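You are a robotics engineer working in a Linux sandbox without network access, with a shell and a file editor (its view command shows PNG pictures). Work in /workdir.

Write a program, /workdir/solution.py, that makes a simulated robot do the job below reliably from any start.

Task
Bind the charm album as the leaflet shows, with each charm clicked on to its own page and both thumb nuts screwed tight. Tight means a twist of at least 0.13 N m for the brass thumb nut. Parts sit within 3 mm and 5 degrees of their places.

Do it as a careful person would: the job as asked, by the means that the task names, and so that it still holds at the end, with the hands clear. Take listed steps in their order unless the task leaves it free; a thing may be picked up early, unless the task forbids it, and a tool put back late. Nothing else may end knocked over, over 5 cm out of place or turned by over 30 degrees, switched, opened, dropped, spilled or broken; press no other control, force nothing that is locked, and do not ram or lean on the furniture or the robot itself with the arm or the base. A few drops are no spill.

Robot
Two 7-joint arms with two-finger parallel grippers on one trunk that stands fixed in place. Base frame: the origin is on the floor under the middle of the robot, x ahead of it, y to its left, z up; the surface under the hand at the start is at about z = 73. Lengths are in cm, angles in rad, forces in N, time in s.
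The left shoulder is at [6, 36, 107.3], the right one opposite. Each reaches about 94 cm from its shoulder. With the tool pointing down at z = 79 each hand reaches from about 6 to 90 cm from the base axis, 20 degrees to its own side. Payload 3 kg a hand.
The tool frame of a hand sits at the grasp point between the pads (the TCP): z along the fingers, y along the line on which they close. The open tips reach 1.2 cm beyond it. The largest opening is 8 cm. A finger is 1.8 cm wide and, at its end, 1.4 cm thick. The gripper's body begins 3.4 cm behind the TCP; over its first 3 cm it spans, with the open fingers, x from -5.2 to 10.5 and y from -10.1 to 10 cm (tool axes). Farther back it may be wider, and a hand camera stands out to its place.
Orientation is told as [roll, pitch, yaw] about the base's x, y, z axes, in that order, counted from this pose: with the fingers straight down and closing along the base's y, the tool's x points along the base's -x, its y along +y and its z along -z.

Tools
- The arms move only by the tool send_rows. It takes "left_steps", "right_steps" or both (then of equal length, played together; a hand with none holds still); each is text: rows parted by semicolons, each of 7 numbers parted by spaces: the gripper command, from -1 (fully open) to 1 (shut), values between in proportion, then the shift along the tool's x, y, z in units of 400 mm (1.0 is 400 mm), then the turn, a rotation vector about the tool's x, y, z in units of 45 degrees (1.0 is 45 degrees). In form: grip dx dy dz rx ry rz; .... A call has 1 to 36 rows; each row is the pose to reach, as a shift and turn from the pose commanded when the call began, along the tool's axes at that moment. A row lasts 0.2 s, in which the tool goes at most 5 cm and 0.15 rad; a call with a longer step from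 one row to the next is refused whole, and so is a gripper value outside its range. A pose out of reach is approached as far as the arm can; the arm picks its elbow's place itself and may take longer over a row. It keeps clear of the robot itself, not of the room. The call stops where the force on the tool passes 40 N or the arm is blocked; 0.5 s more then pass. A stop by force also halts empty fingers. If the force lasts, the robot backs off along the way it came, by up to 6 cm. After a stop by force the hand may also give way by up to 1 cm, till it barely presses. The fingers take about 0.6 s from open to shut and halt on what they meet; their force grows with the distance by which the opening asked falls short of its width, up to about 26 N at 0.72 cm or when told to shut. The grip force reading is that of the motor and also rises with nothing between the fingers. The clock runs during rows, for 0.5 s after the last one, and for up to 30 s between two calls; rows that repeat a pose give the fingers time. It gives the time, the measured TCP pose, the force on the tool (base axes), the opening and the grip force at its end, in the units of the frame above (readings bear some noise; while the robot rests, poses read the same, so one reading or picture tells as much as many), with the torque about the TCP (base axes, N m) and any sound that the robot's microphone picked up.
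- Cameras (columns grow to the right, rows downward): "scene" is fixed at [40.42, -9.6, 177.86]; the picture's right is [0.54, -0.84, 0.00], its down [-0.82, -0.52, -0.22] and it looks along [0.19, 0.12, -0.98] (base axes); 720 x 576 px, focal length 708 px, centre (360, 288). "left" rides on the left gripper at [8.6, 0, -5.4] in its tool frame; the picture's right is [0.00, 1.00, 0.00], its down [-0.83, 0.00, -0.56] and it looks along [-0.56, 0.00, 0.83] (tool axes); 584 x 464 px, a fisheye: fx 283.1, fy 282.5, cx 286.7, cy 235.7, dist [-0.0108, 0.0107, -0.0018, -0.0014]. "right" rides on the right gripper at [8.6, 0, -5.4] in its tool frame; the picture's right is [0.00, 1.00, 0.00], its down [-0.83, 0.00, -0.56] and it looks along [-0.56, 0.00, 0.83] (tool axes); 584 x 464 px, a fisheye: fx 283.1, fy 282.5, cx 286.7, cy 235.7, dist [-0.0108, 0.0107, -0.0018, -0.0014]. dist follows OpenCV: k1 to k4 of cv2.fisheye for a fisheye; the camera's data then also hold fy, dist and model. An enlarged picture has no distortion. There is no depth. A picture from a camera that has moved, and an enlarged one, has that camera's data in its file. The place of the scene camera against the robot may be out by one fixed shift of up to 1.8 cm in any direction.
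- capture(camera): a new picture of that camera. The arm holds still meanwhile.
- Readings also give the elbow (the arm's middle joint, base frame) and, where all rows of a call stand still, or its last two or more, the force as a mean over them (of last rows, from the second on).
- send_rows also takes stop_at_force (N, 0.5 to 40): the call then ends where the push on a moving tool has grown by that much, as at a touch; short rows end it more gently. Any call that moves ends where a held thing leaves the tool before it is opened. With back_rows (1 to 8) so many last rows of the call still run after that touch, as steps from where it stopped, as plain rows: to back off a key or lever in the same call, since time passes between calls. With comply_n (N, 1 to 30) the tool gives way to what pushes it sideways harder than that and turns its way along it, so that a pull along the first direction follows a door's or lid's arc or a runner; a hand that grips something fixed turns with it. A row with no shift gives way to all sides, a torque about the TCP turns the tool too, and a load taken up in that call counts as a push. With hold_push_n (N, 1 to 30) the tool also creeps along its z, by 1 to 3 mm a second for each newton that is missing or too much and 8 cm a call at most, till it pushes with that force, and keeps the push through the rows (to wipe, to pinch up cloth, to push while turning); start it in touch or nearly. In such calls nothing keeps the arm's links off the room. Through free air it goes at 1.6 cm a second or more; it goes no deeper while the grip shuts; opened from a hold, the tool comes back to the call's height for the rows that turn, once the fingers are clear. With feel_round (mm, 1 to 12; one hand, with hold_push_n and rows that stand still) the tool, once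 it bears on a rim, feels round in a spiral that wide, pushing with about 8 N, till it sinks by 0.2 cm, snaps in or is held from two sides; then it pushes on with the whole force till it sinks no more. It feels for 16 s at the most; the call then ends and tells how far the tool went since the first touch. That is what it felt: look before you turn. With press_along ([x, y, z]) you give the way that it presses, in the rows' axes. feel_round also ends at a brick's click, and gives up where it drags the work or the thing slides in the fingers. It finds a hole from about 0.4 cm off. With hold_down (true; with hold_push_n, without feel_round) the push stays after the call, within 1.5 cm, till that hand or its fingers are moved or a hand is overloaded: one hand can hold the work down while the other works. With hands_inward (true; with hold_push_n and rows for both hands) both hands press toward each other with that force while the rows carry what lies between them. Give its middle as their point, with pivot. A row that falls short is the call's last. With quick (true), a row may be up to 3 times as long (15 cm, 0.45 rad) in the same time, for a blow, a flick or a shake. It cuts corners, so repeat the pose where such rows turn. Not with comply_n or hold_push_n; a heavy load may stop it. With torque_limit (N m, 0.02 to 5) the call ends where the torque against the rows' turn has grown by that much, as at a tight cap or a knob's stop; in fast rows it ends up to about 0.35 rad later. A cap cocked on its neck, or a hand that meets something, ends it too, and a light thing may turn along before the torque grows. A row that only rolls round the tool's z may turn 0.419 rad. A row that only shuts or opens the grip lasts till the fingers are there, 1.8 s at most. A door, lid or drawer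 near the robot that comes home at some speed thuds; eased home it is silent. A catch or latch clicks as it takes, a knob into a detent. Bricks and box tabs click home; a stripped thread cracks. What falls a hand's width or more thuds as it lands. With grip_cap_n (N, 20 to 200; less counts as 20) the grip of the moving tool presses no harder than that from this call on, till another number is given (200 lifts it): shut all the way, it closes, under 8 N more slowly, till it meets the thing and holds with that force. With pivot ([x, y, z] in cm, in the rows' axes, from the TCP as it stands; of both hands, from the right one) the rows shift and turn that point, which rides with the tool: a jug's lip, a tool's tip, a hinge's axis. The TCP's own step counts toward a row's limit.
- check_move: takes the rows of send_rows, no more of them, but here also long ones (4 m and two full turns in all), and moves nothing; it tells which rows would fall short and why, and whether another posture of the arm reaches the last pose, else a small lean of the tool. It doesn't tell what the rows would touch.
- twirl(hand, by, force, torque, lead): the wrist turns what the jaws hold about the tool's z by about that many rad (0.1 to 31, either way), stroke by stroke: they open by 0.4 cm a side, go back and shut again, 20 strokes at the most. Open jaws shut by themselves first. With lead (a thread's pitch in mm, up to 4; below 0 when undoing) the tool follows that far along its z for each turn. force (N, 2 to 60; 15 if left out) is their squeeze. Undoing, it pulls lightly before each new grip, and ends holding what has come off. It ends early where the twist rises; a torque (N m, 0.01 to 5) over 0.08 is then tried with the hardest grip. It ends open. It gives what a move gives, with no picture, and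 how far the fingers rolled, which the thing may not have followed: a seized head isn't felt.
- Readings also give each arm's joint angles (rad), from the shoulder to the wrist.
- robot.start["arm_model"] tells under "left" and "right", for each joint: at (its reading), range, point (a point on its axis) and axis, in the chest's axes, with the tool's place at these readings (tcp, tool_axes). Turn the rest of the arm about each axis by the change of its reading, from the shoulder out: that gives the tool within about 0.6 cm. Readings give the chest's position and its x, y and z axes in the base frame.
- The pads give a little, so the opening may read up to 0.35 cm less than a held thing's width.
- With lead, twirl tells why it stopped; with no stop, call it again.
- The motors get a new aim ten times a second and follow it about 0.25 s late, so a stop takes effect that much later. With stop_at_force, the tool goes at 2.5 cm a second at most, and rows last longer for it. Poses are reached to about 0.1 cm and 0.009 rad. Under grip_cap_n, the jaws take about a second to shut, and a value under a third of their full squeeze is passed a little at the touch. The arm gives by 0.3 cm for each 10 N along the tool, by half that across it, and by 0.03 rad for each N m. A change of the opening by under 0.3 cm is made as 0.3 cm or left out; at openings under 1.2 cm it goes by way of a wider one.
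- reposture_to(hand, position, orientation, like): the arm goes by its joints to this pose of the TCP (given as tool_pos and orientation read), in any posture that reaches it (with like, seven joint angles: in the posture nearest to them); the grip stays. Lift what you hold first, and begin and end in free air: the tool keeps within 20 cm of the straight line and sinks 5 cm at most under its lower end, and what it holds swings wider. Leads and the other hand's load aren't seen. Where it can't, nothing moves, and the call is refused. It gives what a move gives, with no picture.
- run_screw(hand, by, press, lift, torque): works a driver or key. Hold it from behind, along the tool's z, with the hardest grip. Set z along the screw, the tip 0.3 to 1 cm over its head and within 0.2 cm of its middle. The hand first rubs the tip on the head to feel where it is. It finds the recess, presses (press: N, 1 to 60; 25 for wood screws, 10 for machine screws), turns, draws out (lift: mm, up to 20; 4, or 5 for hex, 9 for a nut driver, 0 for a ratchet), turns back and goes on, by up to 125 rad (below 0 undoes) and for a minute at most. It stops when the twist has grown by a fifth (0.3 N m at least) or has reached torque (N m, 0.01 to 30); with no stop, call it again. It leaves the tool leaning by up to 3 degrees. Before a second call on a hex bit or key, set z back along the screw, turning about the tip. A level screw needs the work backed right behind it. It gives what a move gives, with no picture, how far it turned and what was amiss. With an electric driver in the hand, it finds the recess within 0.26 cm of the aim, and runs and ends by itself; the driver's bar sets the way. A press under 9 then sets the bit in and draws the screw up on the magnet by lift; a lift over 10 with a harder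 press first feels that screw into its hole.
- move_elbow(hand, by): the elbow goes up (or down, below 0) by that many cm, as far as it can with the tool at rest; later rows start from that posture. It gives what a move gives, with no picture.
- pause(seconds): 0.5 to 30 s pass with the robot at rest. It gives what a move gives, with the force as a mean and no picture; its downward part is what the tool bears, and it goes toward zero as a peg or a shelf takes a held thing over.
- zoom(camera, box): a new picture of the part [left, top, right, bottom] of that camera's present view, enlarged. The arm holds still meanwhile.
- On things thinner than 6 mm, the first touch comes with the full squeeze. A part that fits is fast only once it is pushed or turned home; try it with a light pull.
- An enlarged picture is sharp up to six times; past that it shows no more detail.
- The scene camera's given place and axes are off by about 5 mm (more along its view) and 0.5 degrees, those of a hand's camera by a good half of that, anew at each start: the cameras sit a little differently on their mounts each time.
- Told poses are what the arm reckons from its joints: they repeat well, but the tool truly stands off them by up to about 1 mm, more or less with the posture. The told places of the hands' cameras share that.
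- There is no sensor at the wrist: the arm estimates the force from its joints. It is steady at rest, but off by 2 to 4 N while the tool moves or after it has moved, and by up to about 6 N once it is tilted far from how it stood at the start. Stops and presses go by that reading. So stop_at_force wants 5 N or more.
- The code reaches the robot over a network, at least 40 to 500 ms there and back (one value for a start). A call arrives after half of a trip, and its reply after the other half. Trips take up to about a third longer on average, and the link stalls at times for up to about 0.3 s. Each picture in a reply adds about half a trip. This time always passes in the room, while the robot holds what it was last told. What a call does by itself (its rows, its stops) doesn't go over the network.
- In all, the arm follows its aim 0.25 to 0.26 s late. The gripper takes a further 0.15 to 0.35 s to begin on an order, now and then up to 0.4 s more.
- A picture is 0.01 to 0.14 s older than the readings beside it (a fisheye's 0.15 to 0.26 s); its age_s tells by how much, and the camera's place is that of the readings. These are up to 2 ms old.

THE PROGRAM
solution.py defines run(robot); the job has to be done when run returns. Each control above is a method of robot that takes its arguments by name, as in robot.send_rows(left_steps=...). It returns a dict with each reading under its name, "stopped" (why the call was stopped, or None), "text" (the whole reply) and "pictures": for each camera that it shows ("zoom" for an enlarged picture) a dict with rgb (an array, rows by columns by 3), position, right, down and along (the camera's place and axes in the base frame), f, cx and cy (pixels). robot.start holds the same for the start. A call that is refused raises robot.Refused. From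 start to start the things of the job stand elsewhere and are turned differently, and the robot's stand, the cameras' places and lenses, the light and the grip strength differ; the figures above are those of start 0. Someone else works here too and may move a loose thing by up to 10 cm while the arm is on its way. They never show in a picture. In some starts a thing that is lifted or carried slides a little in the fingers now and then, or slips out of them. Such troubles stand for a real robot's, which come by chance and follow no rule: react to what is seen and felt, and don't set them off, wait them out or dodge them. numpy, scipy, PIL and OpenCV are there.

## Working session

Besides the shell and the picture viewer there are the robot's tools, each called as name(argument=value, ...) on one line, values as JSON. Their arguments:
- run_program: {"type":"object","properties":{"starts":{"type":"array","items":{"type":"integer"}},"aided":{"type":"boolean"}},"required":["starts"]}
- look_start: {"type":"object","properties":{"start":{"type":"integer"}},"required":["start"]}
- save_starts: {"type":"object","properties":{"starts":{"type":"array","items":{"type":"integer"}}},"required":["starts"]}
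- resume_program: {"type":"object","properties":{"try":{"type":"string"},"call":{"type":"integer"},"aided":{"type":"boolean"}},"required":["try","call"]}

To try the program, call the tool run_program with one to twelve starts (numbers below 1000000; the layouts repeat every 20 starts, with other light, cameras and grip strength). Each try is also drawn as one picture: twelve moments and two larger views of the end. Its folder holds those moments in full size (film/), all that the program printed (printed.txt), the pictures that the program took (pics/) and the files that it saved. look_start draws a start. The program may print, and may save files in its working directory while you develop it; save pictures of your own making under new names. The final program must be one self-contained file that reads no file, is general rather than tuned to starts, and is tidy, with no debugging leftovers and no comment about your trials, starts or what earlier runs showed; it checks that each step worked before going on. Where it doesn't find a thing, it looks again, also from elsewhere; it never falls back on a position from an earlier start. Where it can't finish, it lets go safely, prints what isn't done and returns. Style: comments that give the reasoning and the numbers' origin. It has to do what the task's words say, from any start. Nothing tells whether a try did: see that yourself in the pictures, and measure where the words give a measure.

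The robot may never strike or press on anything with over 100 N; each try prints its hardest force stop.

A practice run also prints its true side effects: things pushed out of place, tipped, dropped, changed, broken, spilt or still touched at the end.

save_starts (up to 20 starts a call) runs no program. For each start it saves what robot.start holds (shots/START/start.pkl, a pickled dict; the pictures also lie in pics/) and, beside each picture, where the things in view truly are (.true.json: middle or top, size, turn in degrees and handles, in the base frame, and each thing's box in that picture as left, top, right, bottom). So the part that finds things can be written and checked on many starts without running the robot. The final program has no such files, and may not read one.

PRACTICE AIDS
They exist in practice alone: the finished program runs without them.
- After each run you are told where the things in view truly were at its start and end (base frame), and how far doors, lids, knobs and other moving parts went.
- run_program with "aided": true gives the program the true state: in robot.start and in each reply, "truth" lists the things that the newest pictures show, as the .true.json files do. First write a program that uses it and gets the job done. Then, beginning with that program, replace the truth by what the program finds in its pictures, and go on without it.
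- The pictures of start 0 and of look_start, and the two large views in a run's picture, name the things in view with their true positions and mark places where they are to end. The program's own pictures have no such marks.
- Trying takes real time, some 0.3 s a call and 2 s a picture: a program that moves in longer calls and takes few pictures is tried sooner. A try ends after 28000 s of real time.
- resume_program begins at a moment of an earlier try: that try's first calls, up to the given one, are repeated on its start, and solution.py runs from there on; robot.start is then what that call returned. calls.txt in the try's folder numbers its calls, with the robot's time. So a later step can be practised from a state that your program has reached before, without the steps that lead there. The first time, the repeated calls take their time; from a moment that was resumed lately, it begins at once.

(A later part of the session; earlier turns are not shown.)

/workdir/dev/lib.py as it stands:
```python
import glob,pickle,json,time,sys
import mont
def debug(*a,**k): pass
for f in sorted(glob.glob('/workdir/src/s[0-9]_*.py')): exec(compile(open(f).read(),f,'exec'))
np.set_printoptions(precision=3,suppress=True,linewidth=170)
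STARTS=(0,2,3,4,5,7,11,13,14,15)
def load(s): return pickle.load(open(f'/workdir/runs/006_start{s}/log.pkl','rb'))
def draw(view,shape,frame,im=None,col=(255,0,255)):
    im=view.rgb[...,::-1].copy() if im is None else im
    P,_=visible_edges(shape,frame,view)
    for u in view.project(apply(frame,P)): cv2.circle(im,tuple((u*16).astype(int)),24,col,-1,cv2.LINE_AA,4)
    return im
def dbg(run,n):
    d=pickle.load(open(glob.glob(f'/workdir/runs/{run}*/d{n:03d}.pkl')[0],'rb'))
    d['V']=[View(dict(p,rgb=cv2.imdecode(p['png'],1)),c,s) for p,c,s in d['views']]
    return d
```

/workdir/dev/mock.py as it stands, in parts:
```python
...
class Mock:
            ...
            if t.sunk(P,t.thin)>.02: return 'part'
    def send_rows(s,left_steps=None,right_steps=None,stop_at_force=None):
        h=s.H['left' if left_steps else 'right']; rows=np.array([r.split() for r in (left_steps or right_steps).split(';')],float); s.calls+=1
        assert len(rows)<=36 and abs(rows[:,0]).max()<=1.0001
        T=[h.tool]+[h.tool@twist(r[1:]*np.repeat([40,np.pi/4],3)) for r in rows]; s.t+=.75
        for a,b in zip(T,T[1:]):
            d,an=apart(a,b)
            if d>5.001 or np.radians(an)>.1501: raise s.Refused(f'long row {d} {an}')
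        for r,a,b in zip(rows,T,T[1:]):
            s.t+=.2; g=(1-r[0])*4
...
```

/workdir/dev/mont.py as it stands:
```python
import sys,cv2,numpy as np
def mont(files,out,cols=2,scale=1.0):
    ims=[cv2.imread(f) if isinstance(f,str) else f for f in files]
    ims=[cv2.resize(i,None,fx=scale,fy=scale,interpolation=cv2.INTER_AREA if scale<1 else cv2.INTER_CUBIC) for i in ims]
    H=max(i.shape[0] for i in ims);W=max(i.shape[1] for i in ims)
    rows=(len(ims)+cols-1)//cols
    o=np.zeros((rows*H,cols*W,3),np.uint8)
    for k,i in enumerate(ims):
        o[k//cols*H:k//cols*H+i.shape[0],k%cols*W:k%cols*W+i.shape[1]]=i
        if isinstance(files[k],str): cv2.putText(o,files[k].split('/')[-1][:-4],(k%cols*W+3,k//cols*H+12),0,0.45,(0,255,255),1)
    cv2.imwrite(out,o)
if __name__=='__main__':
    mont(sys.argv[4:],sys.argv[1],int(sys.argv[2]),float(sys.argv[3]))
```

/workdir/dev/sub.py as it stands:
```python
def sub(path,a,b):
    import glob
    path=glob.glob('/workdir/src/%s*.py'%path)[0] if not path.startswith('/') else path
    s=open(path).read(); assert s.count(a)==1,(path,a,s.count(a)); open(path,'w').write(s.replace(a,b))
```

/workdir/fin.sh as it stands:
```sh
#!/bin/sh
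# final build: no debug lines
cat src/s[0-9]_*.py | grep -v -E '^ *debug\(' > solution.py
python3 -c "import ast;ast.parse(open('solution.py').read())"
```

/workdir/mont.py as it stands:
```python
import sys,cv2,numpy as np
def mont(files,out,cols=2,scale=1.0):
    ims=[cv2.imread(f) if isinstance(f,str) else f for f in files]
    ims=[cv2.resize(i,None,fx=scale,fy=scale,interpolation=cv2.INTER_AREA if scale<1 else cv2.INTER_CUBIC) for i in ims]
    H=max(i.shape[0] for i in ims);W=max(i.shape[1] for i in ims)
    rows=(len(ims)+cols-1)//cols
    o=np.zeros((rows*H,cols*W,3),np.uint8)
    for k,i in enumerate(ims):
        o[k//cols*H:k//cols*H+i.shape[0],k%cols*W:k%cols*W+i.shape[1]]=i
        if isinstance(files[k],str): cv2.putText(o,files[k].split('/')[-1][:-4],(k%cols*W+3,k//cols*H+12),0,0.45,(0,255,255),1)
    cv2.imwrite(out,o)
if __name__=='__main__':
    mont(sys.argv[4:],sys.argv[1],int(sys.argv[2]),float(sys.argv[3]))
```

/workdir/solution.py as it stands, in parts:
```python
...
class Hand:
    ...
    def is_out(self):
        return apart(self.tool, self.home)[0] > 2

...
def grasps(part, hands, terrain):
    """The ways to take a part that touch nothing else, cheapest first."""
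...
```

resume_program(try="035_start7066", call=305)

```text
start 7066: the program ran to its end; ended at 635 s after 55 calls; force stops 0; side effects: none; picture: runs/038_start7066/film.png
truly, at the start (base frame, cm): spine strip middle [62.8, 36.4, 74.5], turned 38.0 degrees; blue tag page middle [74.0, -18.0, 75.5], turned -90.0 degrees; spine strip middle [69.9, 12.0, 74.5], turned 123.0 degrees; yellow tag page middle [64.5, 22.0, 75.5], turned -90.0 degrees; spine strip middle [57.5, 27.9, 74.5], turned -140.0 degrees; green tag page middle [55.0, -18.0, 75.5], turned -90.0 degrees; spine strip middle [46.6, -8.5, 73.4], turned 1.0 degrees; pink tag page middle [74.0, 22.0, 75.5], turned -90.0 degrees; spine strip middle [76.5, -2.5, 74.5], turned -178.0 degrees; black album cover middle [64.5, -18.0, 75.5], turned -90.0 degrees; gold ring charm middle [72.5, 0.6, 74.5], turned 96.0 degrees; purple flower charm middle [51.7, -36.9, 74.5], turned -12.0 degrees; white hexagon charm middle [48.9, 21.9, 74.5], turned -141.0 degrees; teal sun charm middle [67.9, 40.9, 74.5], turned 96.0 degrees; red cog charm middle [67.6, -25.8, 74.5], turned 54.0 degrees; brass thumb nut middle [59.0, -3.4, 74.6], turned -5.0 degrees
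truly, at the end (base frame, cm): spine strip middle [66.0, 7.4, 76.2], turned -89.0 degrees; blue tag page middle [66.1, 2.1, 75.9], turned -89.0 degrees; spine strip middle [66.0, 7.3, 78.3], turned 91.0 degrees; yellow tag page middle [66.1, 2.0, 77.0], turned -88.0 degrees; spine strip middle [66.0, 7.3, 77.2], turned -89.0 degrees; green tag page middle [66.1, 2.0, 78.1], turned -89.0 degrees; spine strip middle [66.0, 7.3, 75.1], turned 91.0 degrees; pink tag page middle [66.0, 2.1, 79.2], turned -89.0 degrees; spine strip middle [66.0, 7.3, 79.4], turned 90.0 degrees; black album cover middle [66.2, 2.0, 80.3], turned -88.0 degrees; red cog charm middle [66.3, -0.4, 80.6], turned 53.0 degrees; brass thumb nut middle [47.5, -22.1, 73.5], turned 70.0 degrees; teal t-shirt middle [65.7, -73.8, 75.2], its own corners (two of the hem, then the upper outer ends) [[60.6, -74.5, 73.5], [62.5, -73.6, 73.2], [69.5, -79.5, 73.1], [57.3, -66.0, 73.1]], the middle of its top edge [70.5, -69.4, 73.2], 23% lying open; folded teal t-shirt middle [63.0, -99.0, 76.1], turned -89.0 degrees; folded teal t-shirt middle [64.0, -98.6, 74.0], turned -91.0 degrees
 525 d001 held red cog 0.82 [ 0.05 -0.    0.83] [  0.05   0.     0.09  -0.25  -0.15 -16.41] 2.51 24.3
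 528      push 19 stopped in row 11  [] [66.15 -0.35 81.48] [ 0.8 -1.4  2.1]
 538      push 19 stopped in row 10  ['snap'] [66.18 -0.42 82.18] [ 1.9 -0.6  2.3]
 541 d002 seated red cog 0.79 [-0.06  0.07  0.04  0.26  0.27 27.9 ]
 545 d003 seated red cog 0.74 [-0.08  0.06 -0.05  0.06  0.45 27.94]
 551      spun red cog 8.06 right 2.45 None ['snap']
 555 d004 seated red cog 0.98 [-0.01  0.09  0.03  0.04  0.26 -0.98]
 570      spun red cog 12 left 2.51 None []
 574 d005 seated red cog 0.92 [-0.03  0.12 -0.    0.07 -0.05 10.99]
 577 d006 seated red cog 0.81 [-0.01  0.13 -0.06  0.34 -0.08 10.97]
 584      spun red cog -10.97 left 2.48 None []
 588 d007 seated red cog 0.95 [-0.02  0.14  0.   -0.04  0.09 -1.28]
 594      spun red cog -17 left 2.48 None []
 598 d008 seated red cog 0.91 [-0.08  0.14  0.01 -0.    0.08 23.73]
 602 d009 seated red cog 0.73 [-0.04  0.13 -0.08 -0.18  0.03 23.6 ]
 617      spun red cog 12.4 right 2.45 None ['snap']
 629 d010 seated red cog 0.96 [ 0.01  0.11  0.01  0.14 -0.04 -1.91]
```

```bash
cd /workdir/dev && cat > ed3.py <<'E'
from sub import sub
sub('s8','''        for _, hand, tool, width, spare, load in grasps(charm, self.hands, terrain):
''','''        options = sorted(grasps(charm, self.hands, terrain), key=lambda grasp: grasp.cost - 3 * grasp.hand.is_out())
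        for _, hand, tool, width, spare, load in options:
''')
E
python3 ed3.py; (SPIN=1 timeout 500 python3 mock.py 3 slip=0.002 slide=0.003 | cut -c1-150 > /tmp/m0.txt &  SPIN=1 FLIP=1 timeout 500 python3 mock.py 13 | cut -c1-150 > /tmp/m7.txt; wait); grep -v -E "TOOK|handover" /tmp/m0.txt /tmp/m7.txt | cut -d: -f2-; cd .. && ./fin.sh && awk 'length>120' solution.py; grep -n -i -E "debug|pickle|open\(|imwrite|truth" solution.py; sed -n '/def push_home/,/def start_nut/p' solution.py; cp solution.py dev/final_039.py; md5sum solution.py
```

```text
      MOCK 191 charm yaw 0.2
The blue page is on its strip, and the gold ring has clicked on to it.
      MOCK 279 charm yaw 9.0
      MOCK 294 charm yaw 0.2
The yellow page is on its strip, and the purple flower has clicked on to it.
      MOCK 382 charm yaw 4.2
      MOCK 393 charm yaw 0.1
The green page is on its strip, and the white hexagon has clicked on to it.
      MOCK 464 slide teal sun
      MOCK 475 charm yaw 10.2
      MOCK 491 charm yaw 0.1
The pink page is on its strip, and the teal sun has clicked on to it.
      MOCK 579 charm yaw 15.2
      MOCK 595 charm yaw 0.1
The black page is on its strip, and the red cog has clicked on to it.
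      MOCK 756 broke off
Trying again: the left arm refused twirl: broke off.
      MOCK 786 broke off
Trying again: the left arm refused twirl: broke off.
      MOCK 795 broke off
Trying again: the left arm refused twirl: broke off.
A thumb nut is down on the album and bears 0.14 N m.
      MOCK 874 broke off
Trying again: the left arm refused twirl: broke off.
A thumb nut is down on the album and bears 0.14 N m.
The album is bound and both nuts are tight.
      MOCK 194 charm yaw 0.1
The blue page is on its strip, and the gold ring has clicked on to it.
      MOCK 310 charm yaw 8.1
      MOCK 325 charm yaw 0.1
The yellow page is on its strip, and the purple flower has clicked on to it.
Trying again: the white hexagon can't be measured well enough.
Trying again: the white hexagon is not in the left hand as it should be.
Trying again: the white hexagon is not in the right hand as it should be.
Trying again: the white hexagon is not in the right hand as it should be.
      MOCK 586 pushed teal sun
      MOCK 586 pushed teal sun
      MOCK 586 pushed teal sun
      MOCK 587 HIT hand None [-1.8 -9.7  0.8] 7
Trying again: the white hexagon has to be taken anew to go on the album.
      MOCK 727 charm yaw 8.5
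      MOCK 742 charm yaw 0.2
The green page is on its strip, and the white hexagon has clicked on to it.
      MOCK 838 charm yaw 14.2
      MOCK 853 charm yaw 0.1
The pink page is on its strip, and the teal sun has clicked on to it.
      MOCK 968 charm yaw 16.6
      MOCK 984 charm yaw 0.1
The black page is on its strip, and the red cog has clicked on to it.
Trying again: the thumb nut had to be turned over.
A thumb nut is down on the album and bears 0.14 N m.
A thumb nut is down on the album and bears 0.14 N m.
The album is bound and both nuts are tight.
    def push_home(hand, *pushes):
        """Pushes down till a charm snaps, which takes 12 to 22 N.

        The arm passes a stop by some 4 N, and must stay under the 40 N at which it backs off by itself
        and would pull the charm off again.
        """
        for push in pushes:
            if "snap" not in hand.sounds:
                stopped = hand.move(raised(hand.tool, -push / 14), step=0.15, stop_at_force=push)
                if not stopped:
                    hand.move(raised(hand.tool, push / 14 - 0.25), step=0.5)

    def tap_down(self, hand, part):
        """Presses with the shut fingertips on a charm, or between the posts on a strip or a page that hangs there."""
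        seat, terrain = self.bench.seat(part), self.bench.terrain(without=[part])
        top = apply(seat, (part.shape.holes[0, 0], 0, part.shape.thick / 2))
        tools = [tool_pose(top + UP * TIP, heading(seat) + side) for side in ((0, 180) if part.page else (90, -90))]
        tool = min(tools, key=lambda tool: (not hand.reaches(tool), strain(hand, tool)))
        hand.opening = SHUT
        self.travel(hand, raised(tool, entry(part) + 0.5))
        hand.touch(raised(tool, max(0.0, terrain.body_lift(tool))), step=0.45)
        if part.page:
            self.push_home(hand, 19, 27)
        self.rise(hand)

    def thread(self, parts):
        """Puts a strip or a page over both posts."""
        part = self.choose(parts)
        # One that slipped out over the posts may have slid down them.
        fell = part.frame is None and not part.held and part.last is not None
        if fell and norm((part.last - self.bench.seat(part)[:3, 3])[:2]) < 1.5:
            hand = self.nearest(tool_pose(part.last))
        else:
            hand = self.hand_with(part)
            self.set_on(hand)
            self.let_go(hand, self.bench.seat(part))
        for _ in range(3):
            if self.is_seated(hand, part):
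                part.bound = True
                return
            if part.frame is None:
                self.seek(part)
                break
            self.tap_down(hand, part)
        raise Trouble(f"the {part.name} isn't down on the album")

    def press_on(self, charm):
        """Presses a charm on to its pin till it snaps, and gives the hand. The charm under the page bears the push."""
        hand = self.hand_with(charm)
        # Held askew by over 11 degrees it is laid down and taken anew before it is turned over.
        if hand.load[2, 2] > 0.98:
            hand = self.turn_over(hand)
        hand.sounds.clear()
        try:
            self.set_on(hand)
            # Pushed any harder it would only slide up the pads; the shut fingertips can't slip.
            self.push_home(hand, 19)
            self.let_go(hand, self.bench.seat(charm))
            if "snap" not in hand.sounds:
                self.tap_down(hand, charm)
        finally:
            charm.bound = "snap" in hand.sounds and "pop" not in hand.sounds
        if not charm.bound:
            raise Trouble(f"the {charm.name} doesn't click")
        return hand

    def spin(self, charm, angle):
        """Turns a clicked charm on its pin by that many degrees, if the hand has room for that."""
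        terrain, pin = self.bench.terrain(without=[charm]), pose(charm.frame[:3, 3])
        swing = pin @ turn("z", angle) @ inv(pin)
        options = sorted(grasps(charm, self.hands, terrain), key=lambda grasp: grasp.cost - 3 * grasp.hand.is_out())
        for _, hand, tool, width, spare, load in options:
            if hand.reaches(swing @ tool) and terrain.lift(swing @ tool, width, RELEASE) < 0:
                hand.opening = width + 2 * spare
                self.travel(hand, raised(tool, 2.5))
                if not hand.touch(tool, step=0.45):
                    hand.part, hand.load, hand.width = charm, load, width
                    hand.move(swing @ hand.tool, grip=SHUT)
                    self.let_go(hand, swing @ charm.frame)
                self.rise(hand)
                return

    def click(self, charm):
        """Clicks a charm on, sees that it sits there, and sets it straight: it may spin as it is pushed."""
        hand = self.nearest(tool_pose(self.bench.seat(charm)[:3, 3])) if charm.bound else self.press_on(charm)
        seat = self.bench.seat(charm)
        for _ in range(3):
            self.is_seated(hand, charm)
            if charm.frame is None:
                self.seek(charm)
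            if apart(seat, charm.frame)[0] > 1.0:
                charm.bound = False
                raise Trouble(f"the {charm.name} has come off again")
            charm.frame = alike(charm.shape, levelled(charm.frame, seat[2, 3]), seat)
            # Of the 5 degrees allowed, the page's own play on the posts takes 2.
            angle = heading(inv(charm.frame) @ seat)
            if abs(angle) < 3:
                return
            self.spin(charm, angle)
        print(f"The {charm.name} may sit a little askew on its pin.")

    def start_nut(self, nut, down):
aae4a7bdabab3312748356317b83191c  solution.py
```

run_program(starts=[8106,8127,8148,8169])

```text
start 8106: the program ran to its end; ended at 1133 s after 444 calls; force stops 0; side effects: none; picture: runs/039_start8106/film.png
truly, at the start (base frame, cm): spine strip middle [62.8, 36.4, 74.5], turned 38.0 degrees; blue tag page middle [74.0, -18.0, 75.5], turned -90.0 degrees; spine strip middle [69.9, 12.0, 74.5], turned 123.0 degrees; yellow tag page middle [64.5, 22.0, 75.5], turned -90.0 degrees; spine strip middle [57.5, 27.9, 74.5], turned -140.0 degrees; green tag page middle [55.0, -18.0, 75.5], turned -90.0 degrees; spine strip middle [46.6, -8.5, 73.4], turned 1.0 degrees; pink tag page middle [74.0, 22.0, 75.5], turned -90.0 degrees; spine strip middle [76.5, -2.5, 74.5], turned -178.0 degrees; black album cover middle [64.5, -18.0, 75.5], turned -90.0 degrees; gold ring charm middle [72.5, 0.6, 74.5], turned 96.0 degrees; purple flower charm middle [51.7, -36.9, 74.5], turned -12.0 degrees; white hexagon charm middle [48.9, 21.9, 74.5], turned -141.0 degrees; teal sun charm middle [67.9, 40.9, 74.5], turned 96.0 degrees; red cog charm middle [67.6, -25.8, 74.5], turned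 54.0 degrees; brass thumb nut middle [59.0, -3.4, 74.6], turned -5.0 degrees
truly, at the end (base frame, cm): spine strip middle [66.0, 7.3, 75.1], turned -90.0 degrees; blue tag page middle [66.1, 2.0, 76.0], turned -89.0 degrees; spine strip middle [66.0, 7.3, 78.4], turned 90.0 degrees; yellow tag page middle [66.1, 2.1, 77.1], turned -89.0 degrees; spine strip middle [66.0, 7.3, 77.3], turned -90.0 degrees; green tag page middle [66.0, 2.0, 78.2], turned -90.0 degrees; spine strip middle [66.0, 7.4, 76.2], turned 90.0 degrees; pink tag page middle [66.0, 2.0, 79.3], turned -90.0 degrees; spine strip middle [66.0, 7.3, 79.5], turned 90.0 degrees; black album cover middle [66.0, 2.0, 80.4], turned -90.0 degrees; gold ring charm middle [66.1, -0.4, 76.2], turned 66.0 degrees; purple flower charm middle [66.1, -0.3, 77.3], turned 29.0 degrees; white hexagon charm middle [66.0, -0.4, 78.4], turned -150.0 degrees; teal sun charm middle [66.0, -0.4, 79.5], turned 90.0 degrees; red cog charm middle [66.0, -0.4, 80.7], turned 52.0 degrees; brass thumb nut middle [64.0, 7.3, 80.8], turned -8.0 degrees
The blue page is on its strip, and the gold ring has clicked on to it.
The yellow page is on its strip, and the purple flower has clicked on to it.
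The green page is on its strip, and the white hexagon has clicked on to it.
The pink page is on its strip, and the teal sun has clicked on to it.
The black page is on its strip, and the red cog has clicked on to it.
A thumb nut is down on the album and bears 0.14 N m.
Trying again: the thumb nut has to be taken anew to go on the album.
A thumb nut is down on the album and bears 0.14 N m.
The album is bound and both nuts are tight.

start 8127: the program ran to its end; ended at 1073 s after 408 calls; force stops 0; side effects: none; picture: runs/039_start8127/film.png
truly, at the start (base frame, cm): spine strip middle [42.4, 21.5, 73.9], turned 3.0 degrees; blue tag page middle [69.0, -23.0, 75.5], turned -90.0 degrees; spine strip middle [46.7, -1.0, 74.5], turned 81.0 degrees; yellow tag page middle [59.5, 17.0, 75.5], turned -90.0 degrees; spine strip middle [64.8, 28.9, 74.5], turned -47.0 degrees; green tag page middle [50.0, -23.0, 75.5], turned -90.0 degrees; spine strip middle [70.9, 6.8, 74.5], turned -70.0 degrees; pink tag page middle [69.0, 17.0, 75.5], turned -90.0 degrees; spine strip middle [57.9, 6.0, 74.5], turned 90.0 degrees; black album cover middle [59.5, -23.0, 75.5], turned -90.0 degrees; gold ring charm middle [64.3, 9.3, 74.5], turned 65.0 degrees; purple flower charm middle [73.2, -30.9, 74.5], turned 80.0 degrees; white hexagon charm middle [45.7, 14.7, 74.5], turned 173.0 degrees; teal sun charm middle [70.9, 31.1, 74.5], turned -123.0 degrees; red cog charm middle [44.0, -34.5, 74.5], turned 83.0 degrees; brass thumb nut middle [53.2, -3.3, 74.6], turned 110.0 degrees
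truly, at the end (base frame, cm): spine strip middle [61.1, 2.3, 76.2], turned -90.0 degrees; blue tag page middle [61.0, -3.0, 76.0], turned -90.0 degrees; spine strip middle [61.1, 2.3, 77.3], turned 89.0 degrees; yellow tag page middle [61.0, -3.0, 77.1], turned -90.0 degrees; spine strip middle [61.1, 2.3, 78.4], turned -91.0 degrees; green tag page middle [61.0, -3.0, 78.2], turned -91.0 degrees; spine strip middle [61.1, 2.3, 79.5], turned -91.0 degrees; pink tag page middle [61.0, -3.0, 79.3], turned -91.0 degrees; spine strip middle [61.1, 2.3, 75.1], turned 90.0 degrees; black album cover middle [61.1, -3.0, 80.4], turned -90.0 degrees; gold ring charm middle [61.0, -5.4, 76.2], turned 66.0 degrees; purple flower charm middle [61.0, -5.4, 77.3], turned 88.0 degrees; white hexagon charm middle [61.0, -5.4, 78.4], turned 149.0 degrees; teal sun charm middle [61.0, -5.4, 79.5], turned -120.0 degrees; red cog charm middle [61.0, -5.4, 80.7], turned 88.0 degrees; brass thumb nut middle [59.0, 2.3, 80.8], turned 100.0 degrees
The blue page is on its strip, and the gold ring has clicked on to it.
The yellow page is on its strip, and the purple flower has clicked on to it.
The green page is on its strip, and the white hexagon has clicked on to it.
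The pink page is on its strip, and the teal sun has clicked on to it.
The black page is on its strip, and the red cog has clicked on to it.
A thumb nut is down on the album and bears 0.14 N m.
A thumb nut is down on the album and bears 0.14 N m.
The album is bound and both nuts are tight.

start 8148: the program ran to its end; ended at 1068 s after 384 calls; force stops 0; side effects: none; picture: runs/039_start8148/film.png
truly, at the start (base frame, cm): spine strip middle [46.7, 2.6, 74.5], turned 96.0 degrees; blue tag page middle [69.0, -28.0, 75.5], turned -90.0 degrees; spine strip middle [60.1, 30.5, 74.5], turned 64.0 degrees; yellow tag page middle [59.5, 12.0, 75.5], turned -90.0 degrees; spine strip middle [66.2, 23.2, 74.5], turned 122.0 degrees; green tag page middle [50.0, -28.0, 75.5], turned -90.0 degrees; spine strip middle [46.7, 31.2, 74.5], turned -112.0 degrees; pink tag page middle [69.0, 12.0, 75.5], turned -90.0 degrees; spine strip middle [52.6, -16.7, 74.5], turned 172.0 degrees; black album cover middle [59.5, -28.0, 75.5], turned -90.0 degrees; gold ring charm middle [52.3, 31.1, 74.5], turned 170.0 degrees; purple flower charm middle [71.2, -11.7, 74.5], turned 68.0 degrees; white hexagon charm middle [47.0, 23.2, 74.5], turned 127.0 degrees; teal sun charm middle [49.3, 17.1, 74.5], turned 162.0 degrees; red cog charm middle [71.1, -7.4, 74.5], turned 92.0 degrees; brass thumb nut middle [45.2, 13.8, 74.6], turned 133.0 degrees
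truly, at the end (base frame, cm): spine strip middle [61.0, -2.7, 75.1], turned 89.0 degrees; blue tag page middle [61.0, -8.0, 76.0], turned -91.0 degrees; spine strip middle [61.0, -2.7, 78.4], turned 89.0 degrees; yellow tag page middle [61.0, -8.0, 77.1], turned -90.0 degrees; spine strip middle [61.0, -2.7, 76.2], turned 89.0 degrees; green tag page middle [60.9, -8.0, 78.2], turned -91.0 degrees; spine strip middle [61.1, -2.7, 77.3], turned -90.0 degrees; pink tag page middle [61.0, -8.1, 79.2], turned -91.0 degrees; spine strip middle [61.1, -2.7, 79.5], turned -91.0 degrees; black album cover middle [61.1, -8.0, 80.4], turned -90.0 degrees; gold ring charm middle [60.9, -10.4, 76.2], turned 169.0 degrees; purple flower charm middle [61.0, -10.4, 77.3], turned 89.0 degrees; white hexagon charm middle [60.9, -10.4, 78.4], turned 88.0 degrees; teal sun charm middle [60.9, -10.5, 79.5], turned 149.0 degrees; red cog charm middle [61.1, -10.4, 80.7], turned 89.0 degrees; brass thumb nut middle [63.0, -2.7, 80.8], turned 104.0 degrees
The blue page is on its strip, and the gold ring has clicked on to it.
The yellow page is on its strip, and the purple flower has clicked on to it.
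The green page is on its strip, and the white hexagon has clicked on to it.
The pink page is on its strip, and the teal sun has clicked on to it.
The black page is on its strip, and the red cog has clicked on to it.
A thumb nut is down on the album and bears 0.14 N m.
A thumb nut is down on the album and bears 0.14 N m.
The album is bound and both nuts are tight.

start 8169: the program ran to its end; ended at 1189 s after 436 calls; force stops 0; side effects: none; picture: runs/039_start8169/film.png
truly, at the start (base frame, cm): spine strip middle [47.6, 15.6, 73.9], turned -2.0 degrees; blue tag page middle [74.0, -23.0, 75.5], turned -90.0 degrees; spine strip middle [61.4, 28.5, 74.5], turned -84.0 degrees; yellow tag page middle [64.5, 17.0, 75.5], turned -90.0 degrees; spine strip middle [54.2, 33.6, 74.5], turned 74.0 degrees; green tag page middle [55.0, -23.0, 75.5], turned -90.0 degrees; spine strip middle [74.9, 30.9, 74.5], turned 169.0 degrees; pink tag page middle [74.0, 17.0, 75.5], turned -90.0 degrees; spine strip middle [58.1, 0.7, 74.5], turned -110.0 degrees; black album cover middle [64.5, -23.0, 75.5], turned -90.0 degrees; gold ring charm middle [77.8, 6.6, 74.5], turned -62.0 degrees; purple flower charm middle [69.7, -32.1, 74.5], turned -133.0 degrees; white hexagon charm middle [78.4, 24.2, 74.5], turned -113.0 degrees; teal sun charm middle [69.8, 33.5, 74.5], turned 125.0 degrees; red cog charm middle [48.6, -35.1, 74.5], turned -127.0 degrees; brass thumb nut middle [54.1, -13.0, 74.6], turned -168.0 degrees
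truly, at the end (base frame, cm): spine strip middle [66.0, 2.3, 79.5], turned -91.0 degrees; blue tag page middle [66.1, -3.0, 76.0], turned -89.0 degrees; spine strip middle [66.0, 2.3, 76.2], turned -91.0 degrees; yellow tag page middle [66.0, -3.0, 77.1], turned -90.0 degrees; spine strip middle [66.0, 2.2, 78.4], turned 90.0 degrees; green tag page middle [66.0, -3.0, 78.2], turned -90.0 degrees; spine strip middle [66.0, 2.3, 77.3], turned 90.0 degrees; pink tag page middle [66.0, -3.1, 79.2], turned -90.0 degrees; spine strip middle [66.0, 2.3, 75.1], turned -89.0 degrees; black album cover middle [66.1, -3.0, 80.4], turned -91.0 degrees; gold ring charm middle [66.2, -5.4, 76.2], turned -78.0 degrees; purple flower charm middle [66.0, -5.4, 77.3], turned -91.0 degrees; white hexagon charm middle [66.0, -5.4, 78.4], turned -150.0 degrees; teal sun charm middle [66.0, -5.5, 79.5], turned 121.0 degrees; red cog charm middle [66.0, -5.4, 80.7], turned -128.0 degrees; brass thumb nut middle [64.0, 2.3, 80.8], turned 158.0 degrees
The blue page is on its strip, and the gold ring has clicked on to it.
The yellow page is on its strip, and the purple flower has clicked on to it.
The green page is on its strip, and the white hexagon has clicked on to it.
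The pink page is on its strip, and the teal sun has clicked on to it.
The black page is on its strip, and the red cog has clicked on to it.
A thumb nut is down on the album and bears 0.14 N m.
Trying again: the thumb nut has to be taken anew to go on the album.
Trying again: the thumb nut had to be turned over.
A thumb nut is down on the album and bears 0.14 N m.
The album is bound and both nuts are tight.
```

```bash
cd /workdir && cat > last.sh <<'E'
#!/bin/sh
# last two close-ups of each try of a run
F=""; for d in runs/$1_*; do F="$F $(ls $d/pics/*.png | tail -2)"; done; echo $F
python3 mont.py v/a.png 4 0.6 $F
E
chmod +x last.sh; ./last.sh 039
```

```text
runs/039_start8106/pics/494_zoom.png runs/039_start8106/pics/496_zoom.png runs/039_start8127/pics/459_zoom.png runs/039_start8127/pics/461_zoom.png runs/039_start8148/pics/435_zoom.png runs/039_start8148/pics/437_zoom.png runs/039_start8169/pics/462_zoom.png runs/039_start8169/pics/489_zoom.png
```

View /workdir/v/a.png

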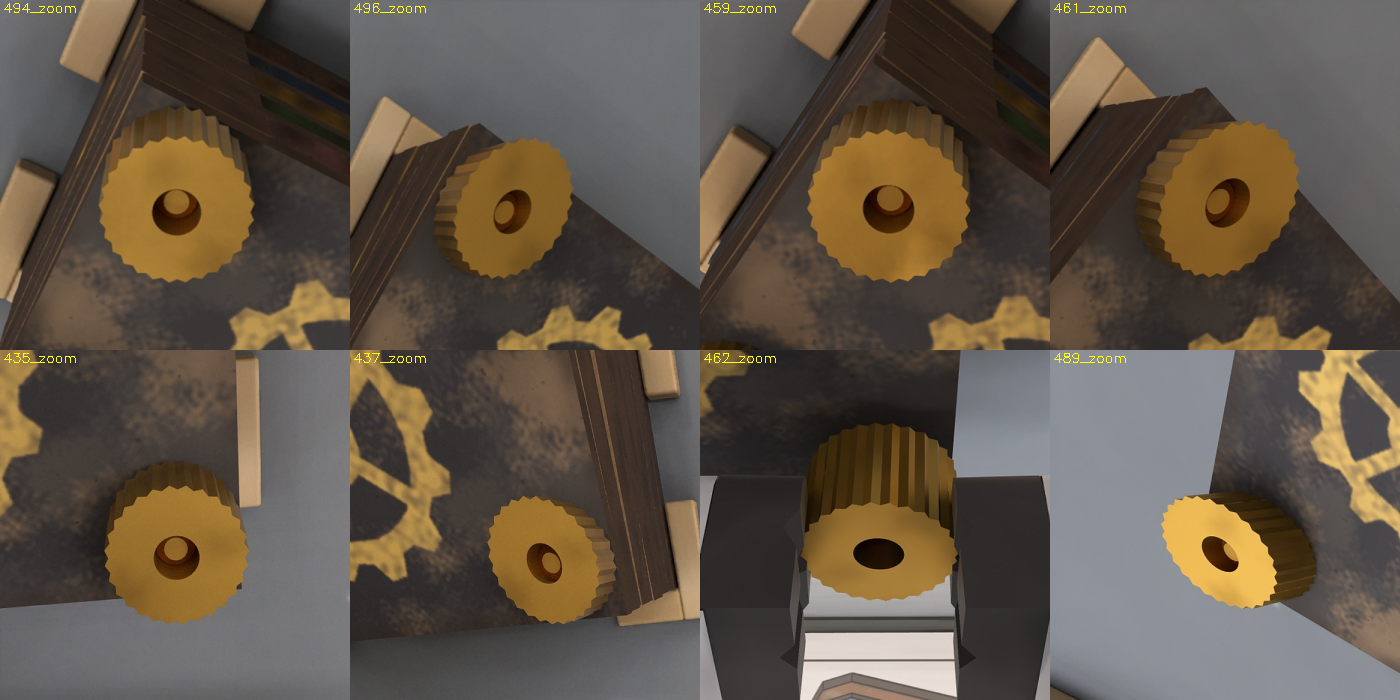

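run_program(starts=[8191,8212,8234,8255])

```text
start 8191: the program ran to its end; ended at 1054 s after 404 calls; force stops 0; side effects: none; picture: runs/040_start8191/film.png
truly, at the start (base frame, cm): spine strip middle [75.8, 41.3, 74.5], turned 34.0 degrees; blue tag page middle [74.0, -18.0, 75.5], turned -90.0 degrees; spine strip middle [56.5, 40.8, 74.5], turned -8.0 degrees; yellow tag page middle [64.5, 22.0, 75.5], turned -90.0 degrees; spine strip middle [75.1, 10.4, 74.5], turned 66.0 degrees; green tag page middle [55.0, -18.0, 75.5], turned -90.0 degrees; spine strip middle [60.4, 12.7, 74.5], turned -108.0 degrees; pink tag page middle [74.0, 22.0, 75.5], turned -90.0 degrees; spine strip middle [56.2, 0.8, 74.5], turned 27.0 degrees; black album cover middle [64.5, -18.0, 75.5], turned -90.0 degrees; gold ring charm middle [70.5, 28.5, 74.5], turned 30.0 degrees; purple flower charm middle [49.8, -10.2, 74.5], turned 55.0 degrees; white hexagon charm middle [54.0, 31.5, 74.5], turned 61.0 degrees; teal sun charm middle [48.0, 22.0, 74.2], turned -155.0 degrees; red cog charm middle [70.3, -33.5, 74.5], turned 64.0 degrees; brass thumb nut middle [49.1, -20.0, 74.6], turned -124.0 degrees
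truly, at the end (base frame, cm): spine strip middle [66.1, 7.3, 78.4], turned -90.0 degrees; blue tag page middle [66.1, 2.0, 76.0], turned -89.0 degrees; spine strip middle [66.1, 7.3, 76.2], turned -90.0 degrees; yellow tag page middle [66.0, 2.0, 77.1], turned -90.0 degrees; spine strip middle [66.0, 7.4, 77.3], turned 90.0 degrees; green tag page middle [66.1, 2.0, 78.2], turned -90.0 degrees; spine strip middle [66.0, 7.3, 79.5], turned -91.0 degrees; pink tag page middle [66.0, 2.0, 79.2], turned -91.0 degrees; spine strip middle [66.1, 7.3, 75.1], turned 91.0 degrees; black album cover middle [66.1, 2.0, 80.4], turned -90.0 degrees; gold ring charm middle [66.1, -0.4, 76.2], turned 13.0 degrees; purple flower charm middle [66.0, -0.4, 77.3], turned 27.0 degrees; white hexagon charm middle [66.1, -0.4, 78.4], turned 30.0 degrees; teal sun charm middle [66.0, -0.4, 79.5], turned 59.0 degrees; red cog charm middle [66.1, -0.4, 80.7], turned 54.0 degrees; brass thumb nut middle [68.0, 7.3, 80.8], turned -158.0 degrees
The blue page is on its strip, and the gold ring has clicked on to it.
The yellow page is on its strip, and the purple flower has clicked on to it.
The green page is on its strip, and the white hexagon has clicked on to it.
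The pink page is on its strip, and the teal sun has clicked on to it.
The black page is on its strip, and the red cog has clicked on to it.
A thumb nut is down on the album and bears 0.14 N m.
A thumb nut is down on the album and bears 0.14 N m.
The album is bound and both nuts are tight.

start 8212: the program ran to its end; ended at 1109 s after 391 calls; force stops 0; side effects: none; picture: runs/040_start8212/film.png
truly, at the start (base frame, cm): spine strip middle [41.3, -3.6, 74.5], turned 46.0 degrees; blue tag page middle [64.0, -33.0, 75.5], turned -90.0 degrees; spine strip middle [61.5, 24.8, 74.5], turned 16.0 degrees; yellow tag page middle [54.5, 7.0, 75.5], turned -90.0 degrees; spine strip middle [45.1, 28.1, 73.4], turned -91.0 degrees; green tag page middle [45.0, -33.0, 75.5], turned -90.0 degrees; spine strip middle [39.1, -19.6, 74.5], turned 126.0 degrees; pink tag page middle [64.0, 7.0, 75.5], turned -90.0 degrees; spine strip middle [47.6, -1.8, 74.5], turned 27.0 degrees; black album cover middle [54.5, -33.0, 75.5], turned -90.0 degrees; gold ring charm middle [54.7, 25.1, 74.5], turned 61.0 degrees; purple flower charm middle [65.5, -46.2, 74.5], turned 16.0 degrees; white hexagon charm middle [67.1, -2.9, 74.5], turned -149.0 degrees; teal sun charm middle [47.9, 21.1, 74.5], turned -62.0 degrees; red cog charm middle [57.3, -21.9, 74.5], turned -5.0 degrees; brass thumb nut middle [38.7, 3.0, 74.6], turned -123.0 degrees
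truly, at the end (base frame, cm): spine strip middle [56.0, -7.7, 76.2], turned 90.0 degrees; blue tag page middle [56.0, -13.0, 76.0], turned -90.0 degrees; spine strip middle [56.1, -7.7, 78.4], turned -91.0 degrees; yellow tag page middle [56.0, -13.0, 77.1], turned -90.0 degrees; spine strip middle [56.0, -7.7, 75.1], turned -90.0 degrees; green tag page middle [55.9, -13.0, 78.2], turned -91.0 degrees; spine strip middle [56.0, -7.7, 77.3], turned 89.0 degrees; pink tag page middle [55.9, -13.0, 79.2], turned -91.0 degrees; spine strip middle [56.0, -7.7, 79.5], turned 89.0 degrees; black album cover middle [56.0, -13.0, 80.4], turned -90.0 degrees; gold ring charm middle [56.0, -15.4, 76.2], turned 73.0 degrees; purple flower charm middle [56.0, -15.4, 77.3], turned 27.0 degrees; white hexagon charm middle [55.9, -15.4, 78.4], turned -151.0 degrees; teal sun charm middle [55.9, -15.4, 79.5], turned -61.0 degrees; red cog charm middle [56.0, -15.4, 80.7], turned 52.0 degrees; brass thumb nut middle [58.0, -7.7, 80.8], turned -154.0 degrees
The blue page is on its strip, and the gold ring has clicked on to it.
The yellow page is on its strip, and the purple flower has clicked on to it.
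The green page is on its strip, and the white hexagon has clicked on to it.
The pink page is on its strip, and the teal sun has clicked on to it.
The black page is on its strip, and the red cog has clicked on to it.
A thumb nut is down on the album and bears 0.14 N m.
A thumb nut is down on the album and bears 0.14 N m.
The album is bound and both nuts are tight.

start 8234: the program ran to its end; ended at 761 s after 436 calls; force stops 6, the hardest at 49 N; side effects: none; picture: runs/040_start8234/film.png
truly, at the start (base frame, cm): spine strip middle [72.1, 32.7, 74.2], turned -60.0 degrees; blue tag page middle [74.0, -28.0, 75.5], turned -90.0 degrees; spine strip middle [55.4, 32.9, 74.2], turned -126.0 degrees; yellow tag page middle [64.5, 12.0, 75.5], turned -90.0 degrees; spine strip middle [49.8, -2.6, 74.5], turned 97.0 degrees; green tag page middle [55.0, -28.0, 75.5], turned -90.0 degrees; spine strip middle [62.5, 1.2, 74.5], turned 90.0 degrees; pink tag page middle [74.0, 12.0, 75.5], turned -90.0 degrees; spine strip middle [48.0, -21.4, 74.3], turned 151.0 degrees; black album cover middle [64.5, -28.0, 75.5], turned -90.0 degrees; gold ring charm middle [74.4, 25.1, 74.5], turned -26.0 degrees; purple flower charm middle [73.0, -37.4, 74.5], turned 72.0 degrees; white hexagon charm middle [49.7, 2.8, 74.5], turned 87.0 degrees; teal sun charm middle [68.9, 19.3, 74.5], turned -156.0 degrees; red cog charm middle [73.0, -46.4, 74.5], turned 137.0 degrees; brass thumb nut middle [77.5, -14.7, 74.6], turned 39.0 degrees
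truly, at the end (base frame, cm): spine strip middle [57.8, -8.3, 78.3], turned -79.0 degrees; blue tag page middle [58.9, -13.5, 75.9], turned -78.0 degrees; spine strip middle [57.8, -9.1, 80.1], turned -103.0 degrees; yellow tag page middle [58.9, -13.5, 77.0], turned -78.0 degrees; spine strip middle [57.8, -8.3, 76.2], turned 102.0 degrees; green tag page middle [58.8, -13.5, 78.1], turned -78.0 degrees; spine strip middle [57.8, -8.2, 75.1], turned 101.0 degrees; pink tag page middle [58.9, -13.5, 79.2], turned -79.0 degrees; spine strip middle [57.8, -8.4, 77.2], turned -78.0 degrees; black album cover middle [66.6, -10.0, 75.0], turned -121.0 degrees; gold ring charm middle [59.4, -15.8, 76.2], turned 2.0 degrees; purple flower charm middle [59.4, -15.8, 77.2], turned 100.0 degrees; white hexagon charm middle [59.3, -15.9, 78.3], turned 101.0 degrees; teal sun charm middle [59.3, -15.8, 79.4], turned -140.0 degrees; red cog charm middle [65.4, -12.0, 75.4], turned 130.0 degrees; brass thumb nut middle [79.0, -12.9, 74.6], turned 38.0 degrees
The blue page is on its strip, and the gold ring has clicked on to it.
The yellow page is on its strip, and the purple flower has clicked on to it.
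The green page is on its strip, and the white hexagon has clicked on to it.
The pink page is on its strip, and the teal sun has clicked on to it.
The black page is on its strip, and the red cog has clicked on to it.
Trying again: the thumb nut doesn't go on.
Trying again: the place for the thumb nut can't be made out.
Trying again: the right arm didn't get to its goal: stopped in row 10 (right hand): the force on the tool passed its limit at 46 N (the readings are from after the stop); the commanded pose is now the measured one.
Trying again: the right arm didn't get to its goal: stopped in row 8 (right hand): the force on the tool passed its limit at 46 N (the readings are from after the stop); the commanded pose is now the measured one.
Trying again: the right arm didn't get to its goal: stopped in row 8 (right hand): the force on the tool passed its limit at 46 N (the readings are from after the stop); the commanded pose is now the measured one.
Trying again: the thumb nut has to be taken anew to go on the album.
Trying again: the fingers met something beside the thumb nut.
Trying again: the fingers met something beside the thumb nut.
Trying again: the place for the thumb nut can't be made out.
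Trying again: the place for the thumb nut can't be made out.
Trying again: the right arm didn't get to its goal: stopped in row 10 (right hand): the force on the tool passed its limit at 40 N (the readings are from after the stop); the commanded pose is now the measured one.
Trying again: the right arm didn't get to its goal: stopped in row 8 (right hand): the force on the tool passed its limit at 42 N (the readings are from after the stop); the commanded pose is now the measured one.
Giving up: the right arm didn't get to its goal: stopped in row 8 (right hand): the force on the tool passed its limit at 42 N (the readings are from after the stop); the commanded pose is now the measured one.
Not done: thumb nut, thumb nut.

start 8255: the program ran to its end; ended at 1186 s after 422 calls; force stops 0; side effects: none; picture: runs/040_start8255/film.png
truly, at the start (base frame, cm): spine strip middle [47.1, -8.2, 74.5], turned 72.0 degrees; blue tag page middle [64.0, -38.0, 75.5], turned -90.0 degrees; spine strip middle [37.4, 1.4, 74.2], turned 82.0 degrees; yellow tag page middle [54.5, 2.0, 75.5], turned -90.0 degrees; spine strip middle [37.7, -22.1, 74.2], turned 44.0 degrees; green tag page middle [45.0, -38.0, 75.5], turned -90.0 degrees; spine strip middle [66.4, -26.0, 74.5], turned -114.0 degrees; pink tag page middle [64.0, 2.0, 75.5], turned -90.0 degrees; spine strip middle [41.8, -14.5, 74.5], turned 24.0 degrees; black album cover middle [54.5, -38.0, 75.5], turned -90.0 degrees; gold ring charm middle [59.3, -0.3, 74.5], turned 53.0 degrees; purple flower charm middle [38.8, -35.5, 74.5], turned 128.0 degrees; white hexagon charm middle [56.4, 20.4, 74.5], turned 121.0 degrees; teal sun charm middle [62.4, 23.0, 74.0], turned -20.0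 degrees; red cog charm middle [60.0, -50.9, 74.5], turned 24.0 degrees; brass thumb nut middle [46.6, -3.4, 74.6], turned 65.0 degrees
truly, at the end (base frame, cm): spine strip middle [56.1, -12.7, 76.2], turned 90.0 degrees; blue tag page middle [56.1, -18.0, 76.0], turned -90.0 degrees; spine strip middle [56.0, -12.6, 78.4], turned 89.0 degrees; yellow tag page middle [56.0, -17.9, 77.1], turned -91.0 degrees; spine strip middle [56.1, -12.7, 79.5], turned 90.0 degrees; green tag page middle [56.0, -17.9, 78.2], turned -91.0 degrees; spine strip middle [56.1, -12.7, 77.3], turned -91.0 degrees; pink tag page middle [56.0, -18.0, 79.3], turned -91.0 degrees; spine strip middle [56.1, -12.7, 75.1], turned 90.0 degrees; black album cover middle [56.1, -18.0, 80.4], turned -90.0 degrees; gold ring charm middle [56.1, -20.4, 76.2], turned 98.0 degrees; purple flower charm middle [56.0, -20.3, 77.3], turned 149.0 degrees; white hexagon charm middle [55.9, -20.3, 78.4], turned 89.0 degrees; teal sun charm middle [56.0, -20.4, 79.5], turned -61.0 degrees; red cog charm middle [56.0, -20.4, 80.7], turned 19.0 degrees; brass thumb nut middle [58.1, -12.7, 80.8], turned 35.0 degrees
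The blue page is on its strip, and the gold ring has clicked on to it.
The yellow page is on its strip, and the purple flower has clicked on to it.
The green page is on its strip, and the white hexagon has clicked on to it.
Trying again: the teal sun has to be taken anew to go on the album.
The pink page is on its strip, and the teal sun has clicked on to it.
The black page is on its strip, and the red cog has clicked on to it.
A thumb nut is down on the album and bears 0.14 N m.
A thumb nut is down on the album and bears 0.14 N m.
The album is bound and both nuts are tight.
```

View /workdir/runs/040_start8234/film.png

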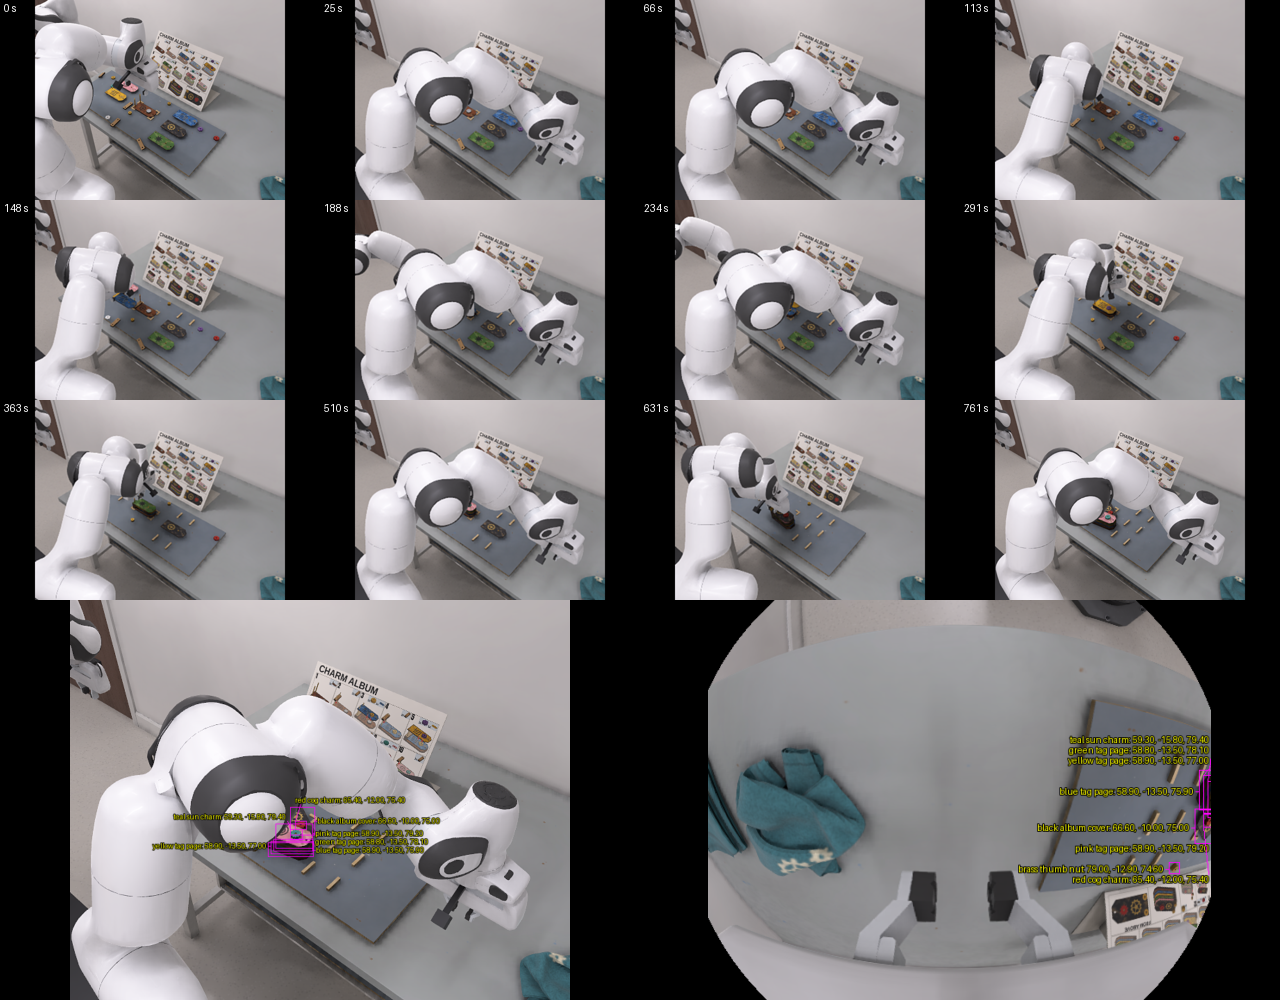

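```bash
cd /workdir; sed -n 285,380p runs/040_start8234/calls.txt | sed 's/send_rows/R/; s/ s / /' | tr '\n' ';'; echo; ls runs/040_start8234/pics | grep png | awk -F_ '$1>=310' | tr '\n' ' '
```

```text
285 485.5 R;286 487.9 R;287 488.1 zoom;288 492.5 R;289 492.6 zoom;290 494.3 R;291 494.4 zoom;292 497.0 R;293 497.1 zoom;294 500.8 R;295 500.9 zoom;296 503.4 R;297 505.0 R;298 505.1 zoom;299 510.4 R;300 514.1 R;301 514.2 zoom;302 518.3 R;303 518.4 zoom;304 520.1 R;305 520.2 zoom;306 525.9 R;307 527.1 R;308 528.6 R;309 531.0 R;310 531.1 zoom;311 534.5 R;312 534.6 zoom;313 536.3 R;314 536.5 zoom;315 539.0 R;316 539.1 zoom;317 541.8 R;318 543.6 R;319 545.8 R;320 545.9 zoom;321 548.1 R;322 549.9 R;323 550.0 zoom;324 554.2 R;325 554.3 zoom;326 555.7 R;327 557.1 R;328 559.5 R;329 559.6 zoom;330 564.0 R;331 564.1 zoom;332 565.9 R;333 566.0 zoom;334 568.7 R;335 568.8 zoom;336 572.2 R;337 572.3 zoom;338 575.5 R;339 577.5 R;340 579.4 R;341 579.6 zoom;342 583.1 R;343 583.2 zoom;344 584.6 R;345 586.0 R;346 588.4 R;347 588.5 zoom;348 591.4 R;349 591.5 zoom;350 593.2 R;351 593.3 zoom;352 596.1 R;353 596.2 zoom;354 598.9 R;355 600.9 R;356 603.0 R;357 604.9 R;358 606.9 R;359 608.7 R;360 610.5 R;361 612.0 R;362 613.6 R;363 615.7 R;364 615.8 zoom;365 617.5 R;366 617.6 zoom;367 619.3 R;368 620.7 R;369 624.4 R;370 625.8 R;371 627.4 R;372 630.6 R;373 632.1 R;374 633.7 R;375 637.0 R;376 638.4 R;377 640.0 R;378 644.0 R;379 645.3 R;380 647.1 R;
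311_zoom.png 319_zoom.png 322_zoom.png 326_zoom.png 328_zoom.png 330_zoom.png 332_zoom.png 334_zoom.png 337_zoom.png 341_zoom.png 343_zoom.png 345_zoom.png 350_zoom.png 352_zoom.png 354_zoom.png 357_zoom.png 361_zoom.png 364_zoom.png 366_zoom.png 370_zoom.png 372_zoom.png 374_zoom.png 377_zoom.png 379_zoom.png 383_zoom.png 385_zoom.png 389_zoom.png 391_zoom.png 393_zoom.png 395_zoom.png 407_zoom.png 409_zoom.png 429_zoom.png 433_zoom.png 439_zoom.png 441_zoom.png 444_zoom.png 452_zoom.png 454_zoom.png 456_zoom.png 460_zoom.png 462_zoom.png 464_zoom.png 468_zoom.png 470_zoom.png 
```

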